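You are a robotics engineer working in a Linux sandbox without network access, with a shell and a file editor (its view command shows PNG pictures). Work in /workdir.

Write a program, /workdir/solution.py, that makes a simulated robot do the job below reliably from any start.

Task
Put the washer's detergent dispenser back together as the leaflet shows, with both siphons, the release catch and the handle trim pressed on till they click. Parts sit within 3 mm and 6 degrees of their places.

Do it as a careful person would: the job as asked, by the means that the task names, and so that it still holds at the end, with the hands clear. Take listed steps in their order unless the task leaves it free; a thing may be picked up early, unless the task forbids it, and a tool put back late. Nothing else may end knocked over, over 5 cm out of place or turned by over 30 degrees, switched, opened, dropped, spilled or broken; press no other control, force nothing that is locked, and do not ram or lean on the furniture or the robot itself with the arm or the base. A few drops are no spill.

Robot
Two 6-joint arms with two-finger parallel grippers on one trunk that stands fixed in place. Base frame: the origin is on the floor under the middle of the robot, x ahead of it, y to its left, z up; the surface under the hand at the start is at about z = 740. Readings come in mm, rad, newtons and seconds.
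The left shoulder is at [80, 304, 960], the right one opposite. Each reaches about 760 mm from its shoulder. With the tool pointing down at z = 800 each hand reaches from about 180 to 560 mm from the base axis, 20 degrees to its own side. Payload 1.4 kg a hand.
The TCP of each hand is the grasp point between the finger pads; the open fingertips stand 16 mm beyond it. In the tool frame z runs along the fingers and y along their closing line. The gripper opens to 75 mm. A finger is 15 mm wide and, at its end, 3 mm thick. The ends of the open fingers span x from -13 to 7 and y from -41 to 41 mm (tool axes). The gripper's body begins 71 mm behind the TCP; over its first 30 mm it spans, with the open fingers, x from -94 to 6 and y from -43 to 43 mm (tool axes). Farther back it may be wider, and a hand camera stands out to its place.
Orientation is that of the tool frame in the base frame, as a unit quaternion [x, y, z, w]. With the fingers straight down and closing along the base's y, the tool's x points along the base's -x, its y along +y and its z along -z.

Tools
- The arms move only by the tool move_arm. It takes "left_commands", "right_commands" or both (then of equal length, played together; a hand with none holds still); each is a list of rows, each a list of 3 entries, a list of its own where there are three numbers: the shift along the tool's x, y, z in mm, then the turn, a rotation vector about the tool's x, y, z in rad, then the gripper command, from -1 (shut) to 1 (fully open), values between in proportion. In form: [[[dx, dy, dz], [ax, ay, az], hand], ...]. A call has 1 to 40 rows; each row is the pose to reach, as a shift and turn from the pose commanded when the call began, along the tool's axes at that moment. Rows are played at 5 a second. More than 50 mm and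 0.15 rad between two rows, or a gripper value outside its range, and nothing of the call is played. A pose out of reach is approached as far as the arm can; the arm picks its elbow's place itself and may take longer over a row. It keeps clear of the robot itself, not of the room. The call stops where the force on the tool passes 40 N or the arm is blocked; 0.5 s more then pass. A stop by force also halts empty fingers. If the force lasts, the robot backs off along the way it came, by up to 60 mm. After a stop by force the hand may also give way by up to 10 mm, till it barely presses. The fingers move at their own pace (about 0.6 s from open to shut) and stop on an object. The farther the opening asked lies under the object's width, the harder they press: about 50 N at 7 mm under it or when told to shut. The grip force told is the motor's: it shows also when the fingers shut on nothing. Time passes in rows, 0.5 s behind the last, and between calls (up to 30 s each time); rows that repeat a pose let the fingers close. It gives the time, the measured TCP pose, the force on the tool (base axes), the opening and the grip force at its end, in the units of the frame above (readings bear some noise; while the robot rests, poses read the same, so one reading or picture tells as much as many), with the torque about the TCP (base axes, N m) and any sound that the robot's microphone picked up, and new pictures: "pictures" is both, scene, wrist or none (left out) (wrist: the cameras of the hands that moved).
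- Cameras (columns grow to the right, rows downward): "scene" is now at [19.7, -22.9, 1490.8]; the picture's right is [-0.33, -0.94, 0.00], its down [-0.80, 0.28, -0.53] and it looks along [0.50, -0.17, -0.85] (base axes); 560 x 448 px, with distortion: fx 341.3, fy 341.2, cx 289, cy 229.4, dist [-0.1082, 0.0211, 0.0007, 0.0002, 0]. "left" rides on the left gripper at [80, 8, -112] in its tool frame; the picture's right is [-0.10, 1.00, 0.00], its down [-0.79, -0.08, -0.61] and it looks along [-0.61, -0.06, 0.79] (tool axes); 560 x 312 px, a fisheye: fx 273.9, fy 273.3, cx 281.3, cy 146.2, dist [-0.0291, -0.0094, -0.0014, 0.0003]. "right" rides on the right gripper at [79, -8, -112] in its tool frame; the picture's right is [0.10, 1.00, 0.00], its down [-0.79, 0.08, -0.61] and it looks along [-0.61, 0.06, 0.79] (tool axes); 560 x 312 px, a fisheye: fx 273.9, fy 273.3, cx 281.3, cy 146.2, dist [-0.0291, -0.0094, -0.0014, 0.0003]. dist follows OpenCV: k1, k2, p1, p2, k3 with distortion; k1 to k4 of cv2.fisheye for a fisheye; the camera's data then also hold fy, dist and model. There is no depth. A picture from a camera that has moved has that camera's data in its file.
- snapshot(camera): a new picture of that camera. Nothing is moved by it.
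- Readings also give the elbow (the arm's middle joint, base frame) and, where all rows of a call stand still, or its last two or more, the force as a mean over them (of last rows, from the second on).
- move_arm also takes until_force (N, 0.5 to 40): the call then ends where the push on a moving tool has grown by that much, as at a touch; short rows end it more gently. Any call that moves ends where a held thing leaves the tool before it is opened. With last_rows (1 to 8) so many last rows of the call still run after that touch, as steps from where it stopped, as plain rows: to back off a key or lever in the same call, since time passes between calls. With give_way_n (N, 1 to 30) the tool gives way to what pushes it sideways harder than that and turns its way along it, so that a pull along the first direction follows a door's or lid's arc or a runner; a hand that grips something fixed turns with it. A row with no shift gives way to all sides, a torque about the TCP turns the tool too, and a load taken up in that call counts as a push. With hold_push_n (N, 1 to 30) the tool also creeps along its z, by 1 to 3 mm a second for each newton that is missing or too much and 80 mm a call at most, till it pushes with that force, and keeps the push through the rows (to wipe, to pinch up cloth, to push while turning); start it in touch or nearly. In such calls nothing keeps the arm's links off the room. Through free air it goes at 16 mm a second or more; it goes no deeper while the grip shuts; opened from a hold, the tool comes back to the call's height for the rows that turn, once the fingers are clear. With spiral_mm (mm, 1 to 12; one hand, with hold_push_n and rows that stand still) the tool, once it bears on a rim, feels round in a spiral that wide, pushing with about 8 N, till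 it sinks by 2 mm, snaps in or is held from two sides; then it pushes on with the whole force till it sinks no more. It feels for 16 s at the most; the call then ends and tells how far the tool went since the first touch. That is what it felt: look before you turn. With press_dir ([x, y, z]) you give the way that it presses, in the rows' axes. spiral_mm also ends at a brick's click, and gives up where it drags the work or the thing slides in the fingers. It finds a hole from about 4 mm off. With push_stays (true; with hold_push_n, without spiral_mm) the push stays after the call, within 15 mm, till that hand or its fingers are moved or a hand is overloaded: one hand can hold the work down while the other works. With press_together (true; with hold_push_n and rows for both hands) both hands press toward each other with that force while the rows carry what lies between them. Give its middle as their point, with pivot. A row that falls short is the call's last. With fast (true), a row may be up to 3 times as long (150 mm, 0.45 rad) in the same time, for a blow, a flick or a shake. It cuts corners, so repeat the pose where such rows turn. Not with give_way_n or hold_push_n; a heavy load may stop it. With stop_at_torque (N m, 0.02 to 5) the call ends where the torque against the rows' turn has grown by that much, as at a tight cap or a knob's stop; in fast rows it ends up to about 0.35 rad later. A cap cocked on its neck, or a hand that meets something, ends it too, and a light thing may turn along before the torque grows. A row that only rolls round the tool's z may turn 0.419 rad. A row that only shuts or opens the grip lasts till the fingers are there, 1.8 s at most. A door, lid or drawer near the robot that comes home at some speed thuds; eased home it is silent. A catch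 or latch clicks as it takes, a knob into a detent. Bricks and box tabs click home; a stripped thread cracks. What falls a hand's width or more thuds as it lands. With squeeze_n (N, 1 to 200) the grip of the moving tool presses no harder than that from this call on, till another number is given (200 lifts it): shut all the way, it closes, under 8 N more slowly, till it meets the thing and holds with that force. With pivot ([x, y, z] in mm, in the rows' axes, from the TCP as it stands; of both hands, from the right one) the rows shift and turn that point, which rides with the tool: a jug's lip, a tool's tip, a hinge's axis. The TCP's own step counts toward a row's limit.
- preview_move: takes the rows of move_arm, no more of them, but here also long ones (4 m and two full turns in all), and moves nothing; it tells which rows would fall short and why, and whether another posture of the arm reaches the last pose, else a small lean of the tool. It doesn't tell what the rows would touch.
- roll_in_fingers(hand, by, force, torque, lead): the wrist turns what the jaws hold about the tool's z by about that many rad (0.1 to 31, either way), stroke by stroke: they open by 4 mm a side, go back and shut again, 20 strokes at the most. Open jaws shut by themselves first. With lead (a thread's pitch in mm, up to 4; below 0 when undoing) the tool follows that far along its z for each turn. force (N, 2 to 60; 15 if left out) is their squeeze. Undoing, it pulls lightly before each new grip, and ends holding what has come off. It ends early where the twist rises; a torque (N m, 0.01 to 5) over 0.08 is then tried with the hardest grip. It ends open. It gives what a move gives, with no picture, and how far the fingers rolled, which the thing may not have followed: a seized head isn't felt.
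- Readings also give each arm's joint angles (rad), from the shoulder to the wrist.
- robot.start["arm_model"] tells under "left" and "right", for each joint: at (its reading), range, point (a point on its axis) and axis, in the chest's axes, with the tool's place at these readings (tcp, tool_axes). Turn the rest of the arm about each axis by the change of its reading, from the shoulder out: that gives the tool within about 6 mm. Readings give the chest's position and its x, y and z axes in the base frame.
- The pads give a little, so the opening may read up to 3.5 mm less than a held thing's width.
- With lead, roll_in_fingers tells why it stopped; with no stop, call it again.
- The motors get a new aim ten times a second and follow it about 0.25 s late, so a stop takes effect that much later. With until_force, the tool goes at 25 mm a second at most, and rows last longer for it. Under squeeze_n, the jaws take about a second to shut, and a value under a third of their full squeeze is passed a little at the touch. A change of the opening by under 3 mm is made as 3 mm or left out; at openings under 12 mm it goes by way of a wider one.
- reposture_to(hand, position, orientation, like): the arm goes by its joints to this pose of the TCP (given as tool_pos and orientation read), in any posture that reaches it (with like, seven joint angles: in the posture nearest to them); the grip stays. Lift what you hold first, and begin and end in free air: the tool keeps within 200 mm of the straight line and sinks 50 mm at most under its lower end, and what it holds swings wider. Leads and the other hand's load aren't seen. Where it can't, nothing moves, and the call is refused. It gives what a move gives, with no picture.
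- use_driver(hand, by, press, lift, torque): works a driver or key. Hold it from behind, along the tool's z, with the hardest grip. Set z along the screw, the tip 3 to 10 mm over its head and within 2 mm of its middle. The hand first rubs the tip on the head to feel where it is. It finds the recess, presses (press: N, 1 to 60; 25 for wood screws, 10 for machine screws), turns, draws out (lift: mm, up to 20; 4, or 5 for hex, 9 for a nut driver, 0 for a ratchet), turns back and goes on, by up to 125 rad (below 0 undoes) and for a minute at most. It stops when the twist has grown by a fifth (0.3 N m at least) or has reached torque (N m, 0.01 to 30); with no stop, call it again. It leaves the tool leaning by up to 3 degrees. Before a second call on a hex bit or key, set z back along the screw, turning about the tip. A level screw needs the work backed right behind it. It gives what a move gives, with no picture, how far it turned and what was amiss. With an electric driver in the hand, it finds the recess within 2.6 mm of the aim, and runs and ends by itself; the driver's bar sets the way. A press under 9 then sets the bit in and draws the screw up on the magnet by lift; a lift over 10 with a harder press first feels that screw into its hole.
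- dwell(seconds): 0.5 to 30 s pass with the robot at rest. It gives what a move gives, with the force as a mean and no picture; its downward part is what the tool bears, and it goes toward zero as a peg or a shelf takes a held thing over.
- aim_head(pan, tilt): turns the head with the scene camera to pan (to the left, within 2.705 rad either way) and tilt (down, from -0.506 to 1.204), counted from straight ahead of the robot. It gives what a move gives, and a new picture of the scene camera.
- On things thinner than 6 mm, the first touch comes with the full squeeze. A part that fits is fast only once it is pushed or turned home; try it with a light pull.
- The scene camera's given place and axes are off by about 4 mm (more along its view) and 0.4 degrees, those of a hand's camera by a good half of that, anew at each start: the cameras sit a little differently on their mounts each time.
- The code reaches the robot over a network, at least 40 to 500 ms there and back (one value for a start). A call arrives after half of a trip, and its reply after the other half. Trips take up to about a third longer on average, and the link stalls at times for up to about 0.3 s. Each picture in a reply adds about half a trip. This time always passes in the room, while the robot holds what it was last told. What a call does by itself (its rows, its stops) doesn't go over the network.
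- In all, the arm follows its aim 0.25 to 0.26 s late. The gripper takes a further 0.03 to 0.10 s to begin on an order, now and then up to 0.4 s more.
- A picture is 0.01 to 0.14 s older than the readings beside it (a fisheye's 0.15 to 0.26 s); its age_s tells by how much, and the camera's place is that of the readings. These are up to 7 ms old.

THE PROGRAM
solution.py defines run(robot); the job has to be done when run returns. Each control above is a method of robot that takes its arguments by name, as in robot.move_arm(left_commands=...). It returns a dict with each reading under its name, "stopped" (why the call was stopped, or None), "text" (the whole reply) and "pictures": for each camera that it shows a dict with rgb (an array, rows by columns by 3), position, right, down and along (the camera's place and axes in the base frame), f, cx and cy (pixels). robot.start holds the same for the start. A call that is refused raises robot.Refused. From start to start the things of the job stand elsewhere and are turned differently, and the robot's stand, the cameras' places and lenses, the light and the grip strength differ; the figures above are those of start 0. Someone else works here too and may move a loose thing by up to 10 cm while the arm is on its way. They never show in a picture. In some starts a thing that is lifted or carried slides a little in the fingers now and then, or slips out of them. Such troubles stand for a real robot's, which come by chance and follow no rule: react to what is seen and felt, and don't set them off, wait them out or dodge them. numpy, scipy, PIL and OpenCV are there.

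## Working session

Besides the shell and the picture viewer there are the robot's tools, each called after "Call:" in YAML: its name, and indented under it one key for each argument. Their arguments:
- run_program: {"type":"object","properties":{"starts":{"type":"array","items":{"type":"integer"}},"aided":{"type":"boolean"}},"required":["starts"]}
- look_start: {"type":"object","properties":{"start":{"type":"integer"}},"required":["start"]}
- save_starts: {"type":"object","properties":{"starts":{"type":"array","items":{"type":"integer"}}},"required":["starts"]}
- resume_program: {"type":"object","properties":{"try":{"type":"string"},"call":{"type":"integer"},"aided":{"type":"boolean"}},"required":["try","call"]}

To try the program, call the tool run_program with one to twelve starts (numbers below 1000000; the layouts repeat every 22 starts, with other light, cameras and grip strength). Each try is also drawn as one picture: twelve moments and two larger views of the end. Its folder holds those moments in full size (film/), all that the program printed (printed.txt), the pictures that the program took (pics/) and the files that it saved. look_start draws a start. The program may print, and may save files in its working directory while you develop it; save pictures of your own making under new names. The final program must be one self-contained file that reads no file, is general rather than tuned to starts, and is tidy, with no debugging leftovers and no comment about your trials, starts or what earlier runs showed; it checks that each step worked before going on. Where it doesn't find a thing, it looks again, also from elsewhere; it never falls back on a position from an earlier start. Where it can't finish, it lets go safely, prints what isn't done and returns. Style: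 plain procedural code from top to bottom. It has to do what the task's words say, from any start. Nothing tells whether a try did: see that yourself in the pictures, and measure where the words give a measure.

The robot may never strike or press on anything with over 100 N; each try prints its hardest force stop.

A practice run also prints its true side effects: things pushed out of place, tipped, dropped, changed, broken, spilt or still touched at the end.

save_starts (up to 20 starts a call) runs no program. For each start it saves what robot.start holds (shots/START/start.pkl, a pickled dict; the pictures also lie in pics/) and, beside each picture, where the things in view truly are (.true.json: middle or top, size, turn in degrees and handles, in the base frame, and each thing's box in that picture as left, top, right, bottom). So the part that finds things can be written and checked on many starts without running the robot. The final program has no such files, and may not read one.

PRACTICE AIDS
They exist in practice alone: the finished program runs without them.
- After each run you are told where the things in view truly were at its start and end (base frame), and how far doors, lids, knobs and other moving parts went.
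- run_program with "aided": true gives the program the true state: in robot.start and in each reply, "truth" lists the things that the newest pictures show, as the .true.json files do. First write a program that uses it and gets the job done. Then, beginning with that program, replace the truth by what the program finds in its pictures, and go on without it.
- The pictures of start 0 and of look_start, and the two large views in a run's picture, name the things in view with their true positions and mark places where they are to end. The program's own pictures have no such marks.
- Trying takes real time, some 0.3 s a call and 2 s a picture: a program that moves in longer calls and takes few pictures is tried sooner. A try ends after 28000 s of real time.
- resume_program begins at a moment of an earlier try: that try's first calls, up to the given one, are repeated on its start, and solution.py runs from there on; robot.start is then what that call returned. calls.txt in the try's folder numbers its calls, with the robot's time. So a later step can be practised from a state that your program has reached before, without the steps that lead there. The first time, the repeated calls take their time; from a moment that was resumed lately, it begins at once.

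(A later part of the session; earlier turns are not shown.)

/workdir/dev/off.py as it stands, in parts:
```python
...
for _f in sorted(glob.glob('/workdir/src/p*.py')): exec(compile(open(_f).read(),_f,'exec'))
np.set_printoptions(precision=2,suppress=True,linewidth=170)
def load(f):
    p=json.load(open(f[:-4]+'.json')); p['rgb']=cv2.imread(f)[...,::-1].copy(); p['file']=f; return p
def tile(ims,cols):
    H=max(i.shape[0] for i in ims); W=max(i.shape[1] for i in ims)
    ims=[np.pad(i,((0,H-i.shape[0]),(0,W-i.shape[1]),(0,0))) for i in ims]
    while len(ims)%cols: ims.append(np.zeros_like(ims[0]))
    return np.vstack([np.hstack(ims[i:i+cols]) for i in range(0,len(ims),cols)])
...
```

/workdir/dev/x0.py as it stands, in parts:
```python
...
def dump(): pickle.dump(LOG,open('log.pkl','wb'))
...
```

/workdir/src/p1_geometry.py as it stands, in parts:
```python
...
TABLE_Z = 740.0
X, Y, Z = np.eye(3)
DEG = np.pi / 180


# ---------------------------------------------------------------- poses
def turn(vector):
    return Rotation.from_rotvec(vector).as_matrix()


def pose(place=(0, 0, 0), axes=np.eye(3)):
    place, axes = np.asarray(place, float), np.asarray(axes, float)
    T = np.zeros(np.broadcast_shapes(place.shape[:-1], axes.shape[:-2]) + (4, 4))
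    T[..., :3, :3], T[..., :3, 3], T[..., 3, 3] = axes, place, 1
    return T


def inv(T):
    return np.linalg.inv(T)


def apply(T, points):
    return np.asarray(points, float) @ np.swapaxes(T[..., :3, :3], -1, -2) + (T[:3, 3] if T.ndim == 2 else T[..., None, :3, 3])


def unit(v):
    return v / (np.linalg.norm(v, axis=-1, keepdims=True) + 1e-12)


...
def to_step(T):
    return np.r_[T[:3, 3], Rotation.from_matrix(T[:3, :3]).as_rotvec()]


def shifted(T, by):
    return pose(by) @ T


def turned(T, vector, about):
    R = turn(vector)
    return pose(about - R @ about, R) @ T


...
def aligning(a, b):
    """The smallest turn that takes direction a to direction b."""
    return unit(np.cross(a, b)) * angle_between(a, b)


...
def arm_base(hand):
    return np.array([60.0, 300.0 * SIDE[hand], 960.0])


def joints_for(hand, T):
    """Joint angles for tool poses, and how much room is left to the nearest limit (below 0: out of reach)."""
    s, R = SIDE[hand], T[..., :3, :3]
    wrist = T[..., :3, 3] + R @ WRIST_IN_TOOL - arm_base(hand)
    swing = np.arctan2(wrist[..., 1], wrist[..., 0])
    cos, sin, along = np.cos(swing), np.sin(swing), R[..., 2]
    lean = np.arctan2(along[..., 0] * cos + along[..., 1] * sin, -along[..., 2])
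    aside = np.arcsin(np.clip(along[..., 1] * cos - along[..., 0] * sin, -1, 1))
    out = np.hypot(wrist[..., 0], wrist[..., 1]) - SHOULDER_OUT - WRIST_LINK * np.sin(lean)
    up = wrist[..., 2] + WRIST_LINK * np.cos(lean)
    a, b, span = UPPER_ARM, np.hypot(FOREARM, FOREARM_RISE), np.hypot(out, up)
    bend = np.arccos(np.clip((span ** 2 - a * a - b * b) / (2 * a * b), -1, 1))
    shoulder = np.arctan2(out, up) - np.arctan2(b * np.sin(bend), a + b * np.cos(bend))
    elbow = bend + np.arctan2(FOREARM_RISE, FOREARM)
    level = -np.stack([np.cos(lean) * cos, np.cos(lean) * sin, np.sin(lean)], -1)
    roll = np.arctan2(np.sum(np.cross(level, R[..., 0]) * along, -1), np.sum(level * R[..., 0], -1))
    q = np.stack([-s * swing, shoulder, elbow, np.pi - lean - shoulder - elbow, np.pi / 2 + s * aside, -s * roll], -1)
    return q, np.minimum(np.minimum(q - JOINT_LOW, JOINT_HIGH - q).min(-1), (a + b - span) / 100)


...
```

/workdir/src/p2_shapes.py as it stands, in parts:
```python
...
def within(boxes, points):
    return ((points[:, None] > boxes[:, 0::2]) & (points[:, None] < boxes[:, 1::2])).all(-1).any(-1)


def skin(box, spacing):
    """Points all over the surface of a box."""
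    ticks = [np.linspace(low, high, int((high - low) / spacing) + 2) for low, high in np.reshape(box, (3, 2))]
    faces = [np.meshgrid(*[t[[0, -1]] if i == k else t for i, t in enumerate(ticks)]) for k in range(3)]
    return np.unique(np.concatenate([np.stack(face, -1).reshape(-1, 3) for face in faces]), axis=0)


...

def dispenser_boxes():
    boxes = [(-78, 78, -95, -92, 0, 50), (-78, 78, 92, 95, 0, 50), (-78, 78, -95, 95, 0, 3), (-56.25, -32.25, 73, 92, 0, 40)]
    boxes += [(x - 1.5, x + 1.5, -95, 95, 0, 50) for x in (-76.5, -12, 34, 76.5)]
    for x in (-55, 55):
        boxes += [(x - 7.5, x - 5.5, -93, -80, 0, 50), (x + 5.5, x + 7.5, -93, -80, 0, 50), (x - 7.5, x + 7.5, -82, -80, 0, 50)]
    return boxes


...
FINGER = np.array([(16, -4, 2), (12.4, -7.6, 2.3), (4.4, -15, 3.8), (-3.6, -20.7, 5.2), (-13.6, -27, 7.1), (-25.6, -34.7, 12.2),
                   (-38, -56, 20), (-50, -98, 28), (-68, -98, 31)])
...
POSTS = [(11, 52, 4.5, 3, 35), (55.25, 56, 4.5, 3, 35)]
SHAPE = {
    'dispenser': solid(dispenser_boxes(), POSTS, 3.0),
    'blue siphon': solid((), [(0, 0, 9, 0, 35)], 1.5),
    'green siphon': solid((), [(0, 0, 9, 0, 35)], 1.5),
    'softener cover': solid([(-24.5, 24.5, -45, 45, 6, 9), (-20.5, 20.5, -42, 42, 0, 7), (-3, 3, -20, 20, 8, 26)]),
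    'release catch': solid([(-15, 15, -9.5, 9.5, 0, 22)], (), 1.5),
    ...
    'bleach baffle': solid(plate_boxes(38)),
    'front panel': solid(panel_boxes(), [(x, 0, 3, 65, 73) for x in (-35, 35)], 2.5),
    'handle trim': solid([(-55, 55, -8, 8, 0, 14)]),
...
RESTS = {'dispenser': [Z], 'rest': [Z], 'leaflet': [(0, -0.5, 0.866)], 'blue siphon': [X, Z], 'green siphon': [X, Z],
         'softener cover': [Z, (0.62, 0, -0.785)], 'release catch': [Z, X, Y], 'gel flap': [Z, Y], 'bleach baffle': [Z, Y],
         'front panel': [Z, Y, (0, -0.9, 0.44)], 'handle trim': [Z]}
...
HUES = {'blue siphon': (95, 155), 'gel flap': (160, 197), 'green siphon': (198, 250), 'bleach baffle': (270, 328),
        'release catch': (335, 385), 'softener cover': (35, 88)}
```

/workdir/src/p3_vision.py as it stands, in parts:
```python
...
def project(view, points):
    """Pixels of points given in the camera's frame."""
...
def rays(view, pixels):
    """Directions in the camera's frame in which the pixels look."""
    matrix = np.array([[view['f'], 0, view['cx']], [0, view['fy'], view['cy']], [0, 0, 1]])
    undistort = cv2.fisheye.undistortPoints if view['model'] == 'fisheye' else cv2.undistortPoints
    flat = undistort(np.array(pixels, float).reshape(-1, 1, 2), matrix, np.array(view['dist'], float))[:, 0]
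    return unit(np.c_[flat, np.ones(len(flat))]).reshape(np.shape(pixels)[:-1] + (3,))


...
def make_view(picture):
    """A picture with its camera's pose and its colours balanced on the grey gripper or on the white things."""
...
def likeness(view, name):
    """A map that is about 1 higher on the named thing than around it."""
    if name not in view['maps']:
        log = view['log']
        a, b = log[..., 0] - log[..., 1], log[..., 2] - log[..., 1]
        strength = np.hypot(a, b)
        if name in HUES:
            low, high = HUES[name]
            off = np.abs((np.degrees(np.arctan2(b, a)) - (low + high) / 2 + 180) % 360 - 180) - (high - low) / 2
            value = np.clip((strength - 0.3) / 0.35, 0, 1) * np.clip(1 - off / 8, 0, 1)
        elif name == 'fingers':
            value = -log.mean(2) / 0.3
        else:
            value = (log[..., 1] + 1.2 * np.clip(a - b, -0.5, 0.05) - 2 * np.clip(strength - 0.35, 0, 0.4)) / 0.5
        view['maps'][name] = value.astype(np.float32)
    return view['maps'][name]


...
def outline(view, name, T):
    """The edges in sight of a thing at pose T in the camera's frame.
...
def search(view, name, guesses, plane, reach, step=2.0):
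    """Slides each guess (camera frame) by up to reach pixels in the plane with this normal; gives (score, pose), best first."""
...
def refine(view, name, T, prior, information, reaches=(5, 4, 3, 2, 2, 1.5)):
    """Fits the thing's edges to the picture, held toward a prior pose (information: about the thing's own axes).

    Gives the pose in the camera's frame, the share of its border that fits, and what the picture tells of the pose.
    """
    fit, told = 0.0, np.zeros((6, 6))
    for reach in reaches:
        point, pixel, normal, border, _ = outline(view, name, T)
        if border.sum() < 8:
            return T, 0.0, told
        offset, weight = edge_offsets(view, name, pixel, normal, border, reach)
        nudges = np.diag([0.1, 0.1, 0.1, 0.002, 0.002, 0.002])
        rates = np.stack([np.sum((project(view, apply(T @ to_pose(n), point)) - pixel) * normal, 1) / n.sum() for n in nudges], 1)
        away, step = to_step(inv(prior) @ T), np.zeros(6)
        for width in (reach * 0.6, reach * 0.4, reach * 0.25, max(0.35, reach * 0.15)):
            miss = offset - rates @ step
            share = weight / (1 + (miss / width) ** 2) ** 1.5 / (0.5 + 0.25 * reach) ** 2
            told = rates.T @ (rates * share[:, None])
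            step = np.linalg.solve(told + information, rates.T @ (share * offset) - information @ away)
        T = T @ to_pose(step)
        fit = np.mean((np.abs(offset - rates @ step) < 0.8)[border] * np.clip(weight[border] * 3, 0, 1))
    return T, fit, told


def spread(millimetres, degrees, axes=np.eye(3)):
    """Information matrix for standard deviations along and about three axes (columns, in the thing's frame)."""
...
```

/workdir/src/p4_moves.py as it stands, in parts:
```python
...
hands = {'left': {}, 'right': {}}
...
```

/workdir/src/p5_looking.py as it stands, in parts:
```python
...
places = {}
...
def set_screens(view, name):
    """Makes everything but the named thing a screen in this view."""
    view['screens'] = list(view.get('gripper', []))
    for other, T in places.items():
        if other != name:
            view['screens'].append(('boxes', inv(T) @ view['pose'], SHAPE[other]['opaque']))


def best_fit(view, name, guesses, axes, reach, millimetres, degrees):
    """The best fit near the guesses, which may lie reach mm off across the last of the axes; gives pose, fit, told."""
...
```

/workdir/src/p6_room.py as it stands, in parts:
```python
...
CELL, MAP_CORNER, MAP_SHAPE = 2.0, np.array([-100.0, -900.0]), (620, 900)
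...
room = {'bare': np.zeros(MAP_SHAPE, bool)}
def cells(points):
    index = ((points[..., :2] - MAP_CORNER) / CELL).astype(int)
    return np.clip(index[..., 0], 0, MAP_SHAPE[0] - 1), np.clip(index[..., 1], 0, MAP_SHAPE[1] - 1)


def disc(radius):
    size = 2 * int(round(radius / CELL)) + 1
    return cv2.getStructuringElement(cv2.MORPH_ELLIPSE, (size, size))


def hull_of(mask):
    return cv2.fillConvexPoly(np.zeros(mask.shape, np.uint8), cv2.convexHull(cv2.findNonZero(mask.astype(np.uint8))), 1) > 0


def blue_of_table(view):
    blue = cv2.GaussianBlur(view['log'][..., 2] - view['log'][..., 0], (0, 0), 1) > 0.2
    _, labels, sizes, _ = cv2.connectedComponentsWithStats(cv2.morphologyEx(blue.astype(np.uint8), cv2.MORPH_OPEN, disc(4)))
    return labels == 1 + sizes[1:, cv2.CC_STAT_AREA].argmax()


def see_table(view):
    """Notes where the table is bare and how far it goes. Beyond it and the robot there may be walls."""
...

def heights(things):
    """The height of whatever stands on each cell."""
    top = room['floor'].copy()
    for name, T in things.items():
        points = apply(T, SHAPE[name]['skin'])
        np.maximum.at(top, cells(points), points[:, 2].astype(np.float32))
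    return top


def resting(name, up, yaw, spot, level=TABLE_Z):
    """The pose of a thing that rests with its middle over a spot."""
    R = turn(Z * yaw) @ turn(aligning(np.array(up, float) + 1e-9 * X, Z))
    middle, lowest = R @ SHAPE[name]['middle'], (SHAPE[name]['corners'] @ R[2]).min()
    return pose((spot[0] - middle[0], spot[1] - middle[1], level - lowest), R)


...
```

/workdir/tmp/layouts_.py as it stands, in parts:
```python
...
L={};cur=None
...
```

View /workdir/tmp/s1_100.png

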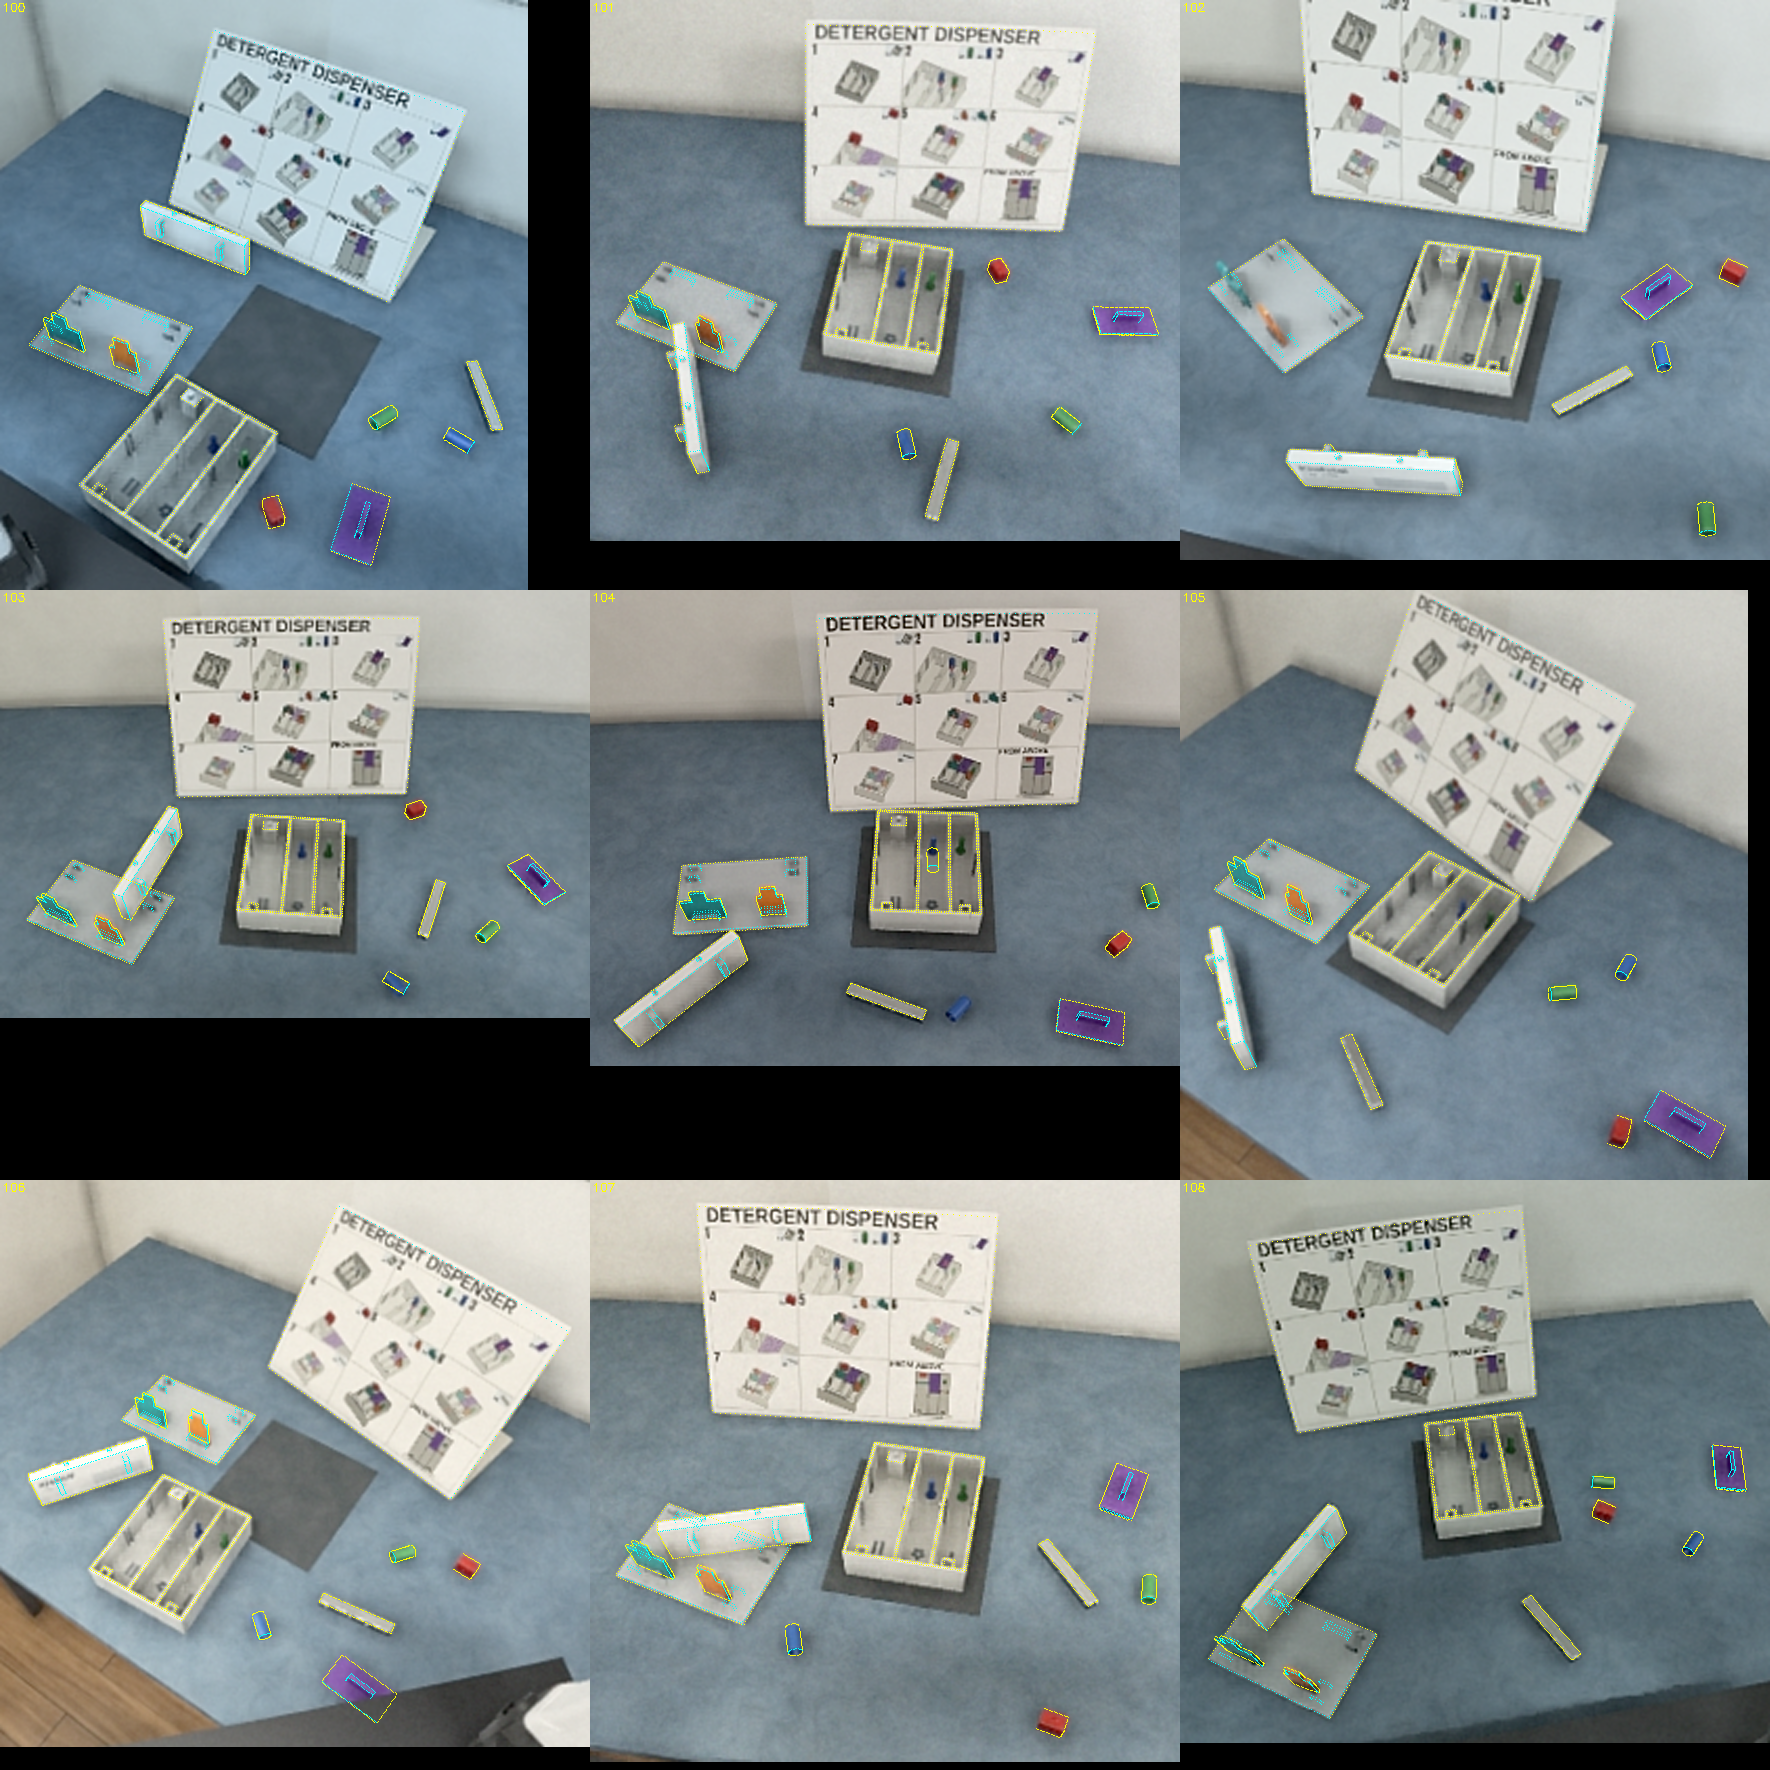

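```bash
cd /workdir; python - <<'E'
s=open('src/p3_vision.py').read()
s=s.replace("""            value = np.clip((strength - 0.3) / 0.35, 0, 1) * np.clip(1 - off / 8, 0, 1)""",
"""            value = np.clip((strength - (0.33 if name == 'blue siphon' else 0.2)) / 0.35, 0, 1) * np.clip(1 - off / 8, 0, 1)""")
s=s.replace("""        point, pixel, normal, border, _ = outline(view, name, T)
        if border.sum() < 8:""","""        point, pixel, normal, border, in_sight = outline(view, name, T)
        if border.sum() < 8:""")
s=s.replace("""    return T, fit, told


def spread""","""    return T, fit * (1 if name == 'dispenser' else min(1, 0.3 + 2 * in_sight)), told


def spread""")
open('src/p3_vision.py','w').write(s)
s=open('src/p1_geometry.py').read()
s=s.replace("np.clip((span ** 2 - a * a - b * b) / (2 * a * b), -1, 1))","np.clip((span ** 2 - a * a - b * b) / (2 * a * b), -1, 0.99))")
open('src/p1_geometry.py','w').write(s)
s=open('src/p6_room.py').read()
a=s.index('def resting'); 
s=s[:a]+'''def resting(name, up, yaw, spot):
    """The pose of a thing that rests with its middle over a spot, on the table or on the slotted rest."""
    R, level = turn(Z * yaw) @ turn(aligning(np.array(up, float) + 1e-9 * X, Z)), TABLE_Z
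    if name in PARTS and 'rest' in places and (np.abs(apply(inv(places['rest']), (*spot[:2], level))[:2]) < (100, 65)).all():
        level += 6
    middle, lowest = R @ SHAPE[name]['middle'], (SHAPE[name]['corners'] @ R[2]).min()
    return pose((spot[0] - middle[0], spot[1] - middle[1], level - lowest), R)


def middle_of(name):
    return apply(places[name], SHAPE[name]['middle'])


def settle(name):
    """Sets the place of a thing down on the nearest of its ways to rest."""
    R = places[name][:3, :3]
    if 'siphon' in name and abs(R[2, 2]) < 0.7:
        R = np.array([Z, unit(np.cross(R[:, 2], Z)), unit(R[:, 2] * (1, 1, 0))]).T
    up = max(RESTS[name], key=lambda up: R[2] @ up)
    spin = turn(aligning(R @ up, Z)) @ R @ resting(name, up, 0, (0, 0))[:3, :3].T
    places[name] = resting(name, up, np.arctan2(spin[1, 0], spin[0, 0]), middle_of(name))


def likely_spots(view, name):
    """Points over the table where the picture shows something of the thing's colour that isn't yet known."""
    like, table = likeness(view, name), blue_of_table(view)
    weight = like.copy() if name in HUES else (~table & (like > np.median(like[table]) + 0.4)).astype(np.float32)
    known = [(T, SHAPE[other]['corners']) for other, T in places.items()
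             if other != name and (other != 'rest' or name == 'handle trim') and (name not in HUES or other == 'leaflet')]
    if name in HUES and 'dispenser' in places:
        known += [(places['dispenser'], skin((x - 8, x + 8, y - 8, y + 8, low, high), 99)) for x, y, _, low, high in POSTS]
    for T, corners in known:
        cv2.fillConvexPoly(weight, cv2.convexHull(project(view, apply(inv(view['pose']) @ T, corners)).astype(np.int32)), 0)
    width = np.sort(SHAPE[name]['size'])[1] * view['f'] / 850
    weight = cv2.GaussianBlur(weight * hull_of(table), (0, 0), min(width / 4, 3 if name in HUES else 8))
    level, least, spots = TABLE_Z + min(SHAPE[name]['size'][2] / 2, 130), max(0.04, 0.25 * weight.max()), []
    while weight.max() > least and len(spots) < 24:
        pixel = cv2.minMaxLoc(weight)[3]
        cv2.circle(weight, pixel, int(np.clip(width / 2, 9, 30)), 0, -1)
        ray, eye = view['pose'][:3, :3] @ rays(view, pixel), view['pose'][:3, 3]
        spots.append(eye + ray * (level - eye[2]) / ray[2])
    return spots


def locate(view, name, spots, reach, ups):
    """Tries every turn of the thing within reach mm of the spots; gives the best fit and its pose."""
    set_screens(view, name)
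    to_camera, size = inv(view['pose']), SHAPE[name]['size'].max()
    scale = view['f'] / np.linalg.norm(spots[0] - view['pose'][:3, 3])
    step, count = np.clip(max(size / 25, reach / 20) * scale, 1.2, 6), 36 if size > 80 else 18
    guesses = [to_camera @ resting(name, up, yaw, spot) for spot in spots for up in ups for yaw in np.arange(count) * 2 * np.pi / count]
    fits = [(0.0, 0.0, view['pose'] @ guesses[0])]
    for _, T in search(view, name, guesses, to_camera[:3, 2], reach * scale, step)[:8]:
        T = view['pose'] @ T
        turns = [turned(T, Z * angle / count, apply(T, SHAPE[name]['middle'])) for angle in (-2, 0, 2)]
        T, fit, _ = best_fit(view, name, turns, np.eye(3), 6 / scale, (4, 4, 3), (1, 1, 5))
        fits.append((fit + sum(score for score, _ in search(view, name, [to_camera @ T], to_camera[:3, 2], 0, 1.5)), fit, T))
    return max(fits, key=lambda item: item[0])[1:]


def see_room(view, names):
    """Looks for the named things in a picture of the head's camera."""
    see_table(view)
    for name in names:
        places.pop(name, None)
    for name in names:
        spots, reach = likely_spots(view, name), np.clip(np.sort(SHAPE[name]['size'])[1] / 2, 14, 70)
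        for ups in (RESTS[name][:1], RESTS[name]) if spots else ():
            fit, T = locate(view, name, spots, reach, ups)
            if fit > 0.35:
                places[name] = T
                settle(name)
            if fit > 0.7 or len(RESTS[name]) == 1:
                break
        LOG('room', name, '%.2f' % fit if spots else None, middle_of(name) if name in places else None)  # DEV
    plates = [middle_of(name) for name in ('gel flap', 'bleach baffle') if name in places]
    if 'rest' in names and 'rest' in places and plates and apply(inv(places['rest']), plates)[:, 1].mean() > 0:
        places['rest'] = places['rest'] @ HALF_TURN
'''
open('src/p6_room.py','w').write(s)
s=open('src/p1_geometry.py').read()
s=s.replace("DEG = np.pi / 180\n","DEG = np.pi / 180\nHALF_TURN = np.diag([-1.0, -1.0, 1.0, 1.0])\n")
open('src/p1_geometry.py','w').write(s)
s=open('src/p2_shapes.py').read()
s+='''
# The parts in the leaflet's order: their seat in the dispenser, how far above it they meet their guide, and whether they click.
PARTS = {
    'blue siphon': ((11, 52, 8), 28, True),
    'green siphon': ((55.25, 56, 8), 28, True),
    'softener cover': ((11, 49, 44.5), 6, False),
    'release catch': ((-44.25, 82, 40), 10, True),
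    'gel flap': ((-44.25, 45, 3), 47, False),
    'bleach baffle': ((55.25, 12, 3), 47, False),
    'front panel': ((0, -103.75, 0), 24, False),
    'handle trim': ((0, -103.75, 66), 8, True),
}
# Where the fingers can hold a thing: the point between their pads, their closing line, the width there, and a cost.
SIPHON_HOLDS = [((0, 0, z), (np.cos(a), np.sin(a), 0), 18, 0) for z in (29, 22) for a in np.arange(6) * np.pi / 6]
HOLDS = {
    'dispenser': [((-12, y, 39), X, 4, (y / 50) ** 2) for y in (-70, -50, -25, 24, 68)],
    'blue siphon': SIPHON_HOLDS,
    'green siphon': SIPHON_HOLDS,
    'softener cover': [((0, y, 20), X, 6, abs(y) / 40) for y in (-12, 0, 12)] + [((0, 0, 20), Y, 40, 0.4)],
    'release catch': [((0, 0, z), axis, width, 0) for z in (17, 11) for axis, width in ((X, 30), (Y, 19))],
    'gel flap': [((0, 0, 57), Y, 4, 0), ((0, 0, 56), X, 22, 0.6)],
    'bleach baffle': [((0, 0, 57), Y, 4, 0), ((0, 0, 56), X, 22, 0.6)],
    'front panel': [((x, 0, z), Y, 16, (x / 60) ** 2) for x in (-80, -20, 0, 20, 80) for z in (59, 50)],
    'handle trim': [((x, 0, 9), Y, 16, (x / 35) ** 2) for x in (-40, -20, 0, 20, 40)],
}
'''
open('src/p2_shapes.py','w').write(s)
E
cat > src/p7_planning.py <<'E'
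# ---------------------------------------------------------------- planning

def finger_outline():
    """Points on one finger, with y counted outward from its pad."""
    points = []
    for z in (16, 12, 8, 4, 0, -4, -9, -14, -20, -26, -32, -38, -44, -50):
        back, thick = (np.interp(-z, -FINGER[:, 0], FINGER[:, k]) for k in (1, 2))
        points += [(back, 0, z), (7.2, 0, z)] + [(x, thick, z) for x in np.linspace(back, 7.2, int((7.2 - back) / 9) + 2)]
    return np.array(points)


FINGER_POINTS = finger_outline()
BODY_POINTS = np.concatenate([skin((-98, 8, -52, 52, -100, -56), 22), skin((66, 96, -22, 22, -130, -98), 22),
                              skin((8, 66, -20, 20, -125, -104), 30), skin((-85, 0, -40, 40, -260, -130), 45)])
STEP_COST = 1.2
seated = []
grasps = {}


def finger_points(openings):
    points = FINGER_POINTS + np.asarray(openings, float)[..., None, None] * Y / 2
    return np.concatenate([points, points * (1, -1, 1)], -2)


def grasps_of(name):
    """All ways to hold a thing: the tool's pose in the thing's frame, the point held, the width there and a cost."""
    if name not in grasps:
        found = []
        for point, axis, width, cost in HOLDS[name]:
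            for closing in (np.array(axis), -np.array(axis)):
                for angle in np.arange(-130, 131, 10):
                    R = np.array([np.cross(Z, closing), closing, -Z]).T @ turn(Y * angle * DEG)
                    for depth in (2, 4.5, 7, 10):
                        T = pose(point + R[:, 2] * (depth - 16), R)
                        points = np.concatenate([finger_points(width + 4), finger_points(width + 16), BODY_POINTS])
                        if not within(SHAPE[name]['bulk'] + (-1.2, 1.2) * 3, apply(T, points)).any():
                            found.append((T, point, width, cost + 0.03 * (10 - depth)))
        grasps[name] = dict(zip(('tool', 'point', 'width', 'cost'), map(np.array, zip(*found))))
    return grasps[name]


def obstacles(things):
    """Height maps in which the things are widened by a little and by a good margin."""
    top = heights(things)
    return cv2.dilate(top, disc(2)), cv2.dilate(top, disc(12))


def all_but(*names):
    return {name: T for name, T in places.items() if name not in names}


def headroom(points, top):
    return (points[..., 2] - top[cells(points)]).min(-1)


def arm_cost(hand, T, lift):
    """How awkward it is for the arm to reach these tool poses and to rise from them."""
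    T = shifted(T, -hands[hand]['drift'][6:])
    margin = np.minimum(joints_for(hand, T)[1], joints_for(hand, shifted(T, Z * lift))[1])
    lean = np.arccos(np.clip(-T[..., 2, 2], -1, 1))
    return np.where(margin > 0.06, (lean / (55 * DEG)) ** 2 + 1.2 * np.clip(1 - margin / 0.3, 0, 1) ** 2, np.inf)


def crowding(T, widths, maps, gaps):
    """How tight it is round the hand at these poses, and by how much the fingers can best open there."""
    costs, best = np.full(len(T), np.inf), np.zeros(len(T))
    for first in range(0, len(T), 2000):
        some = np.arange(first, min(first + 2000, len(T)))
        body = headroom(apply(T[some], BODY_POINTS), maps[1])
        some, body = some[body > 6], body[body > 6]
        for gap in gaps:
            points = apply(T[some], finger_points(np.minimum(widths[some] + gap, 75)))
            free = headroom(points, maps[0]) > 1.0
            some, body, points = some[free], body[free], points[free]
            costs[some] = 0.4 * (headroom(points, maps[1]) < 0) + 0.5 * np.clip(1 - body / 25, 0, 1) + 0.05 * (gaps[-1] - gap)
            best[some] = gap
    return costs, best


def holding_costs(name, poses, maps, lift=45, gaps=(8, 16, 24)):
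    """For each hand, pose of the thing and grasp: the cost of holding it so. Also the gap for the fingers."""
    grasp = grasps_of(name)
    ups = poses[:, 2, :3]
    at, by = np.nonzero((np.abs(ups @ grasp['tool'][:, :3, 1].T) < 0.06) & (ups @ grasp['tool'][:, :3, 2].T < -0.4))
    T = poses[at] @ grasp['tool'][by]
    arm = np.array([arm_cost(hand, T, lift) for hand in hands])
    near = np.isfinite(arm).any(0)
    costs, gap = np.full((2, len(poses), len(grasp['cost'])), np.inf, np.float32), np.zeros((len(poses), len(grasp['cost'])))
    tight, gap[at[near], by[near]] = crowding(T[near], grasp['width'][by[near]], maps, gaps)
    costs[:, at[near], by[near]] = arm[:, near] + tight + grasp['cost'][by[near]] / 2
    return costs, gap


def picking_costs(name, maps):
    """For each hand and grasp: the cost of taking the thing from its place, the tool's pose on it and the opening.

    Out at the arm's reach the fingers may meet a loose thing askew; it then turns into line as they shut.
    """
    grasp, place = grasps_of(name), places[name]
    lift = 55 if 'flap' in name or 'baffle' in name else 40
    costs, gap = holding_costs(name, place[None], maps, lift)
    costs, tools, opening = costs[:, 0], np.array([grasp['tool']] * 2), np.array([grasp['width'] + gap[0]] * 2)
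    T = place @ grasp['tool']
    usable = np.nonzero((np.abs(T[:, 2, 1]) < 0.06) & (T[:, 2, 2] < -0.4))[0]
    yaws, tilts = SKEWS.get(name, ((0,), (0,)))
    point, along = apply(place, grasp['point'][usable]), np.cross(T[usable, :3, 1], Z)
    for yaw, tilt in [(yaw, tilt) for yaw in yaws for tilt in tilts if yaw or tilt]:
        R = turn(Z * yaw * DEG) @ turn(along * tilt * DEG)
        askew = pose(point - (R @ point[..., None])[..., 0], R) @ T[usable]
        wide = grasp['width'][usable] + 0.5 * (abs(yaw) + abs(tilt))
        askew[:, 2, 3] += np.clip(TABLE_Z + 1.2 - apply(askew, finger_points(wide + 8))[..., 2].min(1), 0, 2.5)
        tight, gap = crowding(askew, wide, maps, (8, 16))
        for k, hand in enumerate(hands):
            cost = arm_cost(hand, askew, lift) + tight + grasp['cost'][usable] / 2 + 0.8 + (yaw / 25) ** 2 + (tilt / 18) ** 2
            better = cost < costs[k, usable]
            chosen = usable[better]
            costs[k, chosen], tools[k, chosen], opening[k, chosen] = cost[better], inv(place) @ askew[better], (wide + gap)[better]
    return costs, tools, np.minimum(opening, 75)


def seats_of(name):
    """The poses in the dispenser's frame in which the part is home."""
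    count = 12 if 'siphon' in name else 1 if name == 'front panel' else 2
    return pose(PARTS[name][0], turn(np.arange(count)[:, None] * Z * 2 * np.pi / count))


def seat_crowding(name):
    """For each seat and grasp: how tight it is round the hand in the dispenser, and the gap that the fingers can open by."""
    body, order, grasp = pose((500, 0, TABLE_Z)), list(PARTS), grasps_of(name)
    things = {other: body @ seats_of(other)[0] for other in order[:order.index(name)]}
    top = heights(dict(things, dispenser=body), np.full(MAP_SHAPE, TABLE_Z, np.float32))
    T = (body @ seats_of(name)[:, None] @ grasp['tool']).reshape(-1, 4, 4)
    costs, gap = np.full(len(T), np.inf), np.zeros(len(T))
    upright = T[:, 2, 2] < (-0.9 if PARTS[name][2] else -0.4)
    widths = np.tile(grasp['width'], len(seats_of(name)))[upright]
    costs[upright], gap[upright] = crowding(T[upright], widths, (cv2.dilate(top, disc(1)), cv2.dilate(top, disc(10))), (1, 5, 9))
    costs[gap < 5] = np.inf
    return costs.reshape(-1, len(grasp['cost'])), gap.reshape(-1, len(grasp['cost']))


def seating_costs(name, bodies, maps):
    """For each hand, pose of the dispenser, seat and grasp: the cost of fitting the part so."""
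    grasp, (tight, _) = grasps_of(name), seat_crowding(name)
    seat, by = np.nonzero(np.isfinite(tight))
    T = bodies[:, None] @ (seats_of(name)[seat] @ grasp['tool'][by])
    lean = np.arccos(np.clip(-T[..., 2, 2], -1, 1))
    blocked = np.array([headroom(apply(tools, BODY_POINTS[::3]), maps[1]) < 6 for tools in T])
    costs = []
    for hand in hands:
        out = np.linalg.norm((T[..., :3, 3] - arm_base(hand))[..., :2], axis=-1)
        cost = arm_cost(hand, T, PARTS[name][1] + 35) + tight[seat, by] + grasp['cost'][by] + (lean / (30 * DEG)) ** 2
        costs.append(np.where(blocked, np.inf, cost + PARTS[name][2] * (out / 480) ** 2))
    return np.array(costs), seat, by


def footprint(name):
    low, high = SHAPE[name]['corners'].min(0), SHAPE[name]['corners'].max(0)
    return skin(np.c_[low, high], max(12, SHAPE[name]['size'].max() / 12))


def distance_to(mask):
    return cv2.distanceTransform((~mask).astype(np.uint8), cv2.DIST_L2, 3) * CELL


def free_poses(name, keep_clear):
    """Ways to put the part down on bare table, with a cost for being near other things."""
    space = distance_to((heights({**all_but(name), **keep_clear}) > TABLE_Z) | ~room['bare'])
    spots = [(x, y) for x in range(250, 570, 45) for y in range(-495, 500, 45) if space[cells(np.array((x, y)))] > 25]
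    ups = [Y] if 'flap' in name or 'baffle' in name else RESTS[name][:1] if name == 'front panel' else RESTS[name]
    poses = np.array([resting(name, up, yaw, spot) for spot in spots for up in ups for yaw in np.arange(12) * np.pi / 6])
    gap = space[cells(apply(poses, footprint(name)))].min(1)
    costs = np.where(gap > 18, np.clip(1 - gap / 60, 0, 1), np.inf)
    chosen = np.random.default_rng(0).permutation(np.nonzero(np.isfinite(costs))[0])[:600]
    return poses[chosen], costs[chosen]


def cheapest_chain(pick, put, remaining, extra):
    """The first move of the cheapest chain of moves; gives its whole cost, the hand, the grasp and the pose's number.

    A chain ends at a pose for what remains to be done from there, and each pose on the way costs its extra.
    """
    for _ in range(3):
        onward = (put + (remaining + extra)[:, None]).min(1)
        remaining = np.minimum(remaining, (put + onward[:, None]).min((0, 2)) + STEP_COST)
    total = pick[:, None] + put + (remaining + extra)[:, None]
    hand, at, by = np.unravel_index(total.argmin(), total.shape)
    return total.min(), hand, by, at


def move_of(name, picking, hand, by, goal, gap, home):
    grasp = grasps_of(name)
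    return {'name': name, 'hand': list(hands)[hand], 'pick': picking[1][hand, by], 'opening': picking[2][hand, by],
            'held': grasp['tool'][by], 'point': grasp['point'][by], 'width': grasp['width'][by], 'goal': goal, 'gap': gap, 'home': home}


def plan_part(name, body, aside=None):
    """The next move that brings a part toward its seat in the dispenser at this pose, or only aside from a place."""
    maps = obstacles(all_but(name))
    picking = picking_costs(name, maps)
    seating, seat, by = seating_costs(name, body[None], obstacles(all_but('dispenser', name, *(PARTS if aside else seated))))
    direct = picking[0][:, by] + seating[:, 0]
    best, move = np.inf, None
    if not aside and np.isfinite(direct).any():
        best, (hand, k) = direct.min(), np.unravel_index(direct.argmin(), direct.shape)
        move = move_of(name, picking, hand, by[k], seats_of(name)[seat[k]], seat_crowding(name)[1][seat[k], by[k]], True)
    if best > picking[0].min() + seating.min() + STEP_COST + 0.6 or aside:
        poses, extra = free_poses(name, aside or {})
        put, gap = holding_costs(name, poses, maps)
        remaining = (put[:, :, by] + seating).min((0, 2)) + STEP_COST
        cost, hand, grasp, at = cheapest_chain(picking[0], put, np.minimum(remaining, 50 if aside else np.inf), extra)
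        if cost < best:
            best, move = cost, move_of(name, picking, hand, grasp, poses[at], gap[at, grasp], False)
    LOG('plan', name, '%.1f' % best, describe(move))  # DEV
    return move


def plan_dispenser():
    """Chooses where the dispenser is best worked on. Gives that pose, the next move toward it and the parts in its way."""
    todo = [name for name in PARTS if name not in seated]
    loose = [name for name in todo if name in places]
    fixed = obstacles(all_but('dispenser', *PARTS))
    space = distance_to((fixed[0] > TABLE_Z) | ~room['table'])
    bodies = [resting('dispenser', Z, yaw, (x, y)) for x in range(280, 500, 30) for y in range(-240, 241, 40) for yaw in np.arange(18) * np.pi / 9]
    bodies, ground = np.array([places['dispenser']] + bodies), skin((-96, 96, -112, 96, 0, 0), 12)
    fits = space[cells(apply(bodies, ground))].min(1) > 10
    bodies = bodies[fits | (np.arange(len(bodies)) == 0)]
    work, in_way = np.zeros(len(bodies)), np.zeros((len(loose), len(bodies)), bool)
    for name in todo:
        seating, _, by = seating_costs(name, bodies, fixed)
        pick = picking_costs(name, obstacles(all_but(name)))[0] if name in places else np.zeros((2, len(grasps_of(name)['cost'])))
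        easiest = np.minimum(pick.min(1), 8)
        regrasped = np.minimum(easiest + STEP_COST + 1, easiest[::-1] + STEP_COST + 2.5) + 3 * ('flap' in name or 'baffle' in name)
        work += np.minimum((np.minimum(pick[:, by], regrasped[:, None])[:, None] + seating).min((0, 2)), 40)
    for k, name in enumerate(loose):
        gap = distance_to(heights({name: places[name]}, np.zeros(MAP_SHAPE, np.float32)) > 0)[cells(apply(bodies, ground))].min(1)
        in_way[k] = gap < 18
        work += 0.5 * np.clip(1 - gap / 50, 0, 1)
    in_way[:, 0] = False
    extra = np.array([4 if name == 'front panel' or 'flap' in name or 'baffle' in name else 1.5 for name in loose]) @ in_way
    picking = picking_costs('dispenser', obstacles(all_but('dispenser')))
    put, gap = holding_costs('dispenser', bodies, fixed)
    cost, hand, by, at = cheapest_chain(picking[0], put, work, extra + STEP_COST)
    LOG('work pose: stay %.1f move %.1f' % (work[0], cost), 'there %.1f' % work[at], [n for n, w in zip(loose, in_way[:, at]) if w])  # DEV
    if work[0] <= cost:
        return None, []
    move = move_of('dispenser', picking, hand, by, bodies[at], gap[at, by], False)
    LOG(describe(move))  # DEV
    return move, [name for name, blocks in zip(loose, in_way[:, at]) if blocks]
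E
python - <<'E'
s=open('/workdir/src/p6_room.py').read()
s=s.replace("""def heights(things):
    \"\"\"The height of whatever stands on each cell.\"\"\"
    top = room['floor'].copy()""","""def heights(things, floor=None):
    \"\"\"The height of whatever stands on each cell.\"\"\"
    top = (room['floor'] if floor is None else floor).copy()""")
open('/workdir/src/p6_room.py','w').write(s)
s=open('/workdir/src/p2_shapes.py').read()
s+='''# By how many degrees the fingers may meet a loose thing askew: about the vertical, and about the thing's length.
SKEWS = {'softener cover': ((-30, -15, 0, 15, 30), (0,)), 'release catch': ((-20, -10, 0, 10, 20), (0,)),
         'front panel': ((-10, 0, 10), (-30, -20, -10, 0, 10, 20, 30)), 'handle trim': ((-40, -25, -12, 0, 12, 25, 40), (-10, 0, 10)),
         'blue siphon': ((-30, -15, 0, 15, 30), (0,)), 'green siphon': ((-30, -15, 0, 15, 30), (0,))}
'''
open('/workdir/src/p2_shapes.py','w').write(s)
E
cat > dev/log.py <<'E'
import pickle,time
np.set_printoptions(precision=1,suppress=True,linewidth=170)
def LOG(*a): print(*a,flush=True)
def fmt(T): e=to_step(T); return '%s%s'%(e[:3].round(1),(e[3:]/DEG).round(1))
def lean_of(T): return np.degrees(np.arccos(np.clip(-T[2,2],-1,1)))*(1 if T[2,0]<=0 else -1)
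def describe(m):
    if m is None: return 'NO MOVE'
    n=m['name']; a=places[n]@m['pick']; g=(places['dispenser']@m['goal'] if m['home'] else m['goal']); b=g@m['held']
    return '%s w%d+%d lean %d->%d skew %d roll %d->%d m %.2f %.2f to %s up %s yaw %d gap %d'%(m['hand'],m['width'],m['opening']-m['width'],lean_of(a),lean_of(b),np.degrees(np.linalg.norm(to_step(inv(m['pick'])@m['held'])[3:])),
        joints_for(m['hand'],a)[0][5]/DEG,joints_for(m['hand'],b)[0][5]/DEG,joints_for(m['hand'],a)[1],joints_for(m['hand'],b)[1],'SEAT' if m['home'] else g[:2,3].round(),g[2,:3].round(),np.degrees(np.arctan2(g[1,1],g[0,1])),m['gap'])
E
sed -i "s#^np.set_printoptions(precision=2#exec(open('/workdir/dev/log.py').read())\nnp.set_printoptions(precision=2#" dev/off.py
cat > tmp/s2.py <<'E'
exec(open('/workdir/dev/off.py').read())
ORDER=['leaflet','dispenser','front panel','rest','gel flap','bleach baffle','softener cover','release catch','blue siphon','green siphon','handle trim']
from layouts_ import L
TN={'dispenser':'detergent dispenser','rest':'slotted rest'}
def LOG(*a): pass
for s in map(int,sys.argv[1:]):
    f=glob.glob('runs/0*_start%d/park.pkl'%s)
    r=pickle.load(open(f[0],'rb')) if f else pickle.load(open('shots/%d/start.pkl'%(s%22),'rb'))
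    v=make_view(r['pictures']['scene']); places.clear(); room['bare'][:]=0; see_room(v,ORDER); out=[]
    for n in ORDER[1:]:
        t=L[s%22].get(TN.get(n,n))
        if n not in places: out.append(n+' NONE'); continue
        T=places[n]
        if not t: continue
        e=np.linalg.norm(middle_of(n)[:2]-t[0][:2]); yaw=np.degrees(np.arctan2(T[1,0],T[0,0])); m=360 if n in('dispenser','front panel','rest') else 180
        dy=((yaw-t[2]+m/2)%m-m/2) if 'siph' not in n else 0
        if e>14 or abs(dy)>8 or T[2,:3]@RESTS[n][0]<.9: out.append('%s %d/%d %s'%(n,e,dy,T[2,:3]))
    print(s,bool(f),out,flush=True)
    pickle.dump((dict(places),dict(room)),open('tmp/room%d.pkl'%(s%22),'wb'))
E
(python tmp/s2.py $(seq 100 110) > tmp/o1.txt 2>&1 & python tmp/s2.py $(seq 111 121) > tmp/o2.txt 2>&1; wait); cat tmp/o1.txt tmp/o2.txt
```

```text
100 True ['release catch 2/-11 [0. 0. 1.]']
101 True ['bleach baffle 5/-8 [0. 0. 1.]']
102 True []
103 True []
104 True ['green siphon 14/0 [1. 0. 0.]']
105 True []
106 True ['front panel 13/-179 [0. 0. 1.]']
107 True []
108 True []
109 True []
110 True []
111 False ['front panel 134/-99 [0. 1. 0.]', 'rest 311/176 [0. 0. 1.]', 'gel flap 7/19 [0. 0. 1.]', 'bleach baffle 15/0 [0. 0. 1.]', 'softener cover NONE', 'green siphon 10/0 [0. 0. 1.]']
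112 True ['front panel 13/-179 [0. 0. 1.]']
113 True ['front panel 15/0 [0. 0. 1.]']
114 False []
115 False ['front panel 147/75 [ 0.   -0.9   0.44]']
116 True []
117 True []
118 True ['front panel 6/-179 [0. 0. 1.]']
119 True []
120 False []
121 False ['rest 127/-92 [0. 0. 1.]', 'gel flap NONE', 'bleach baffle NONE']
```

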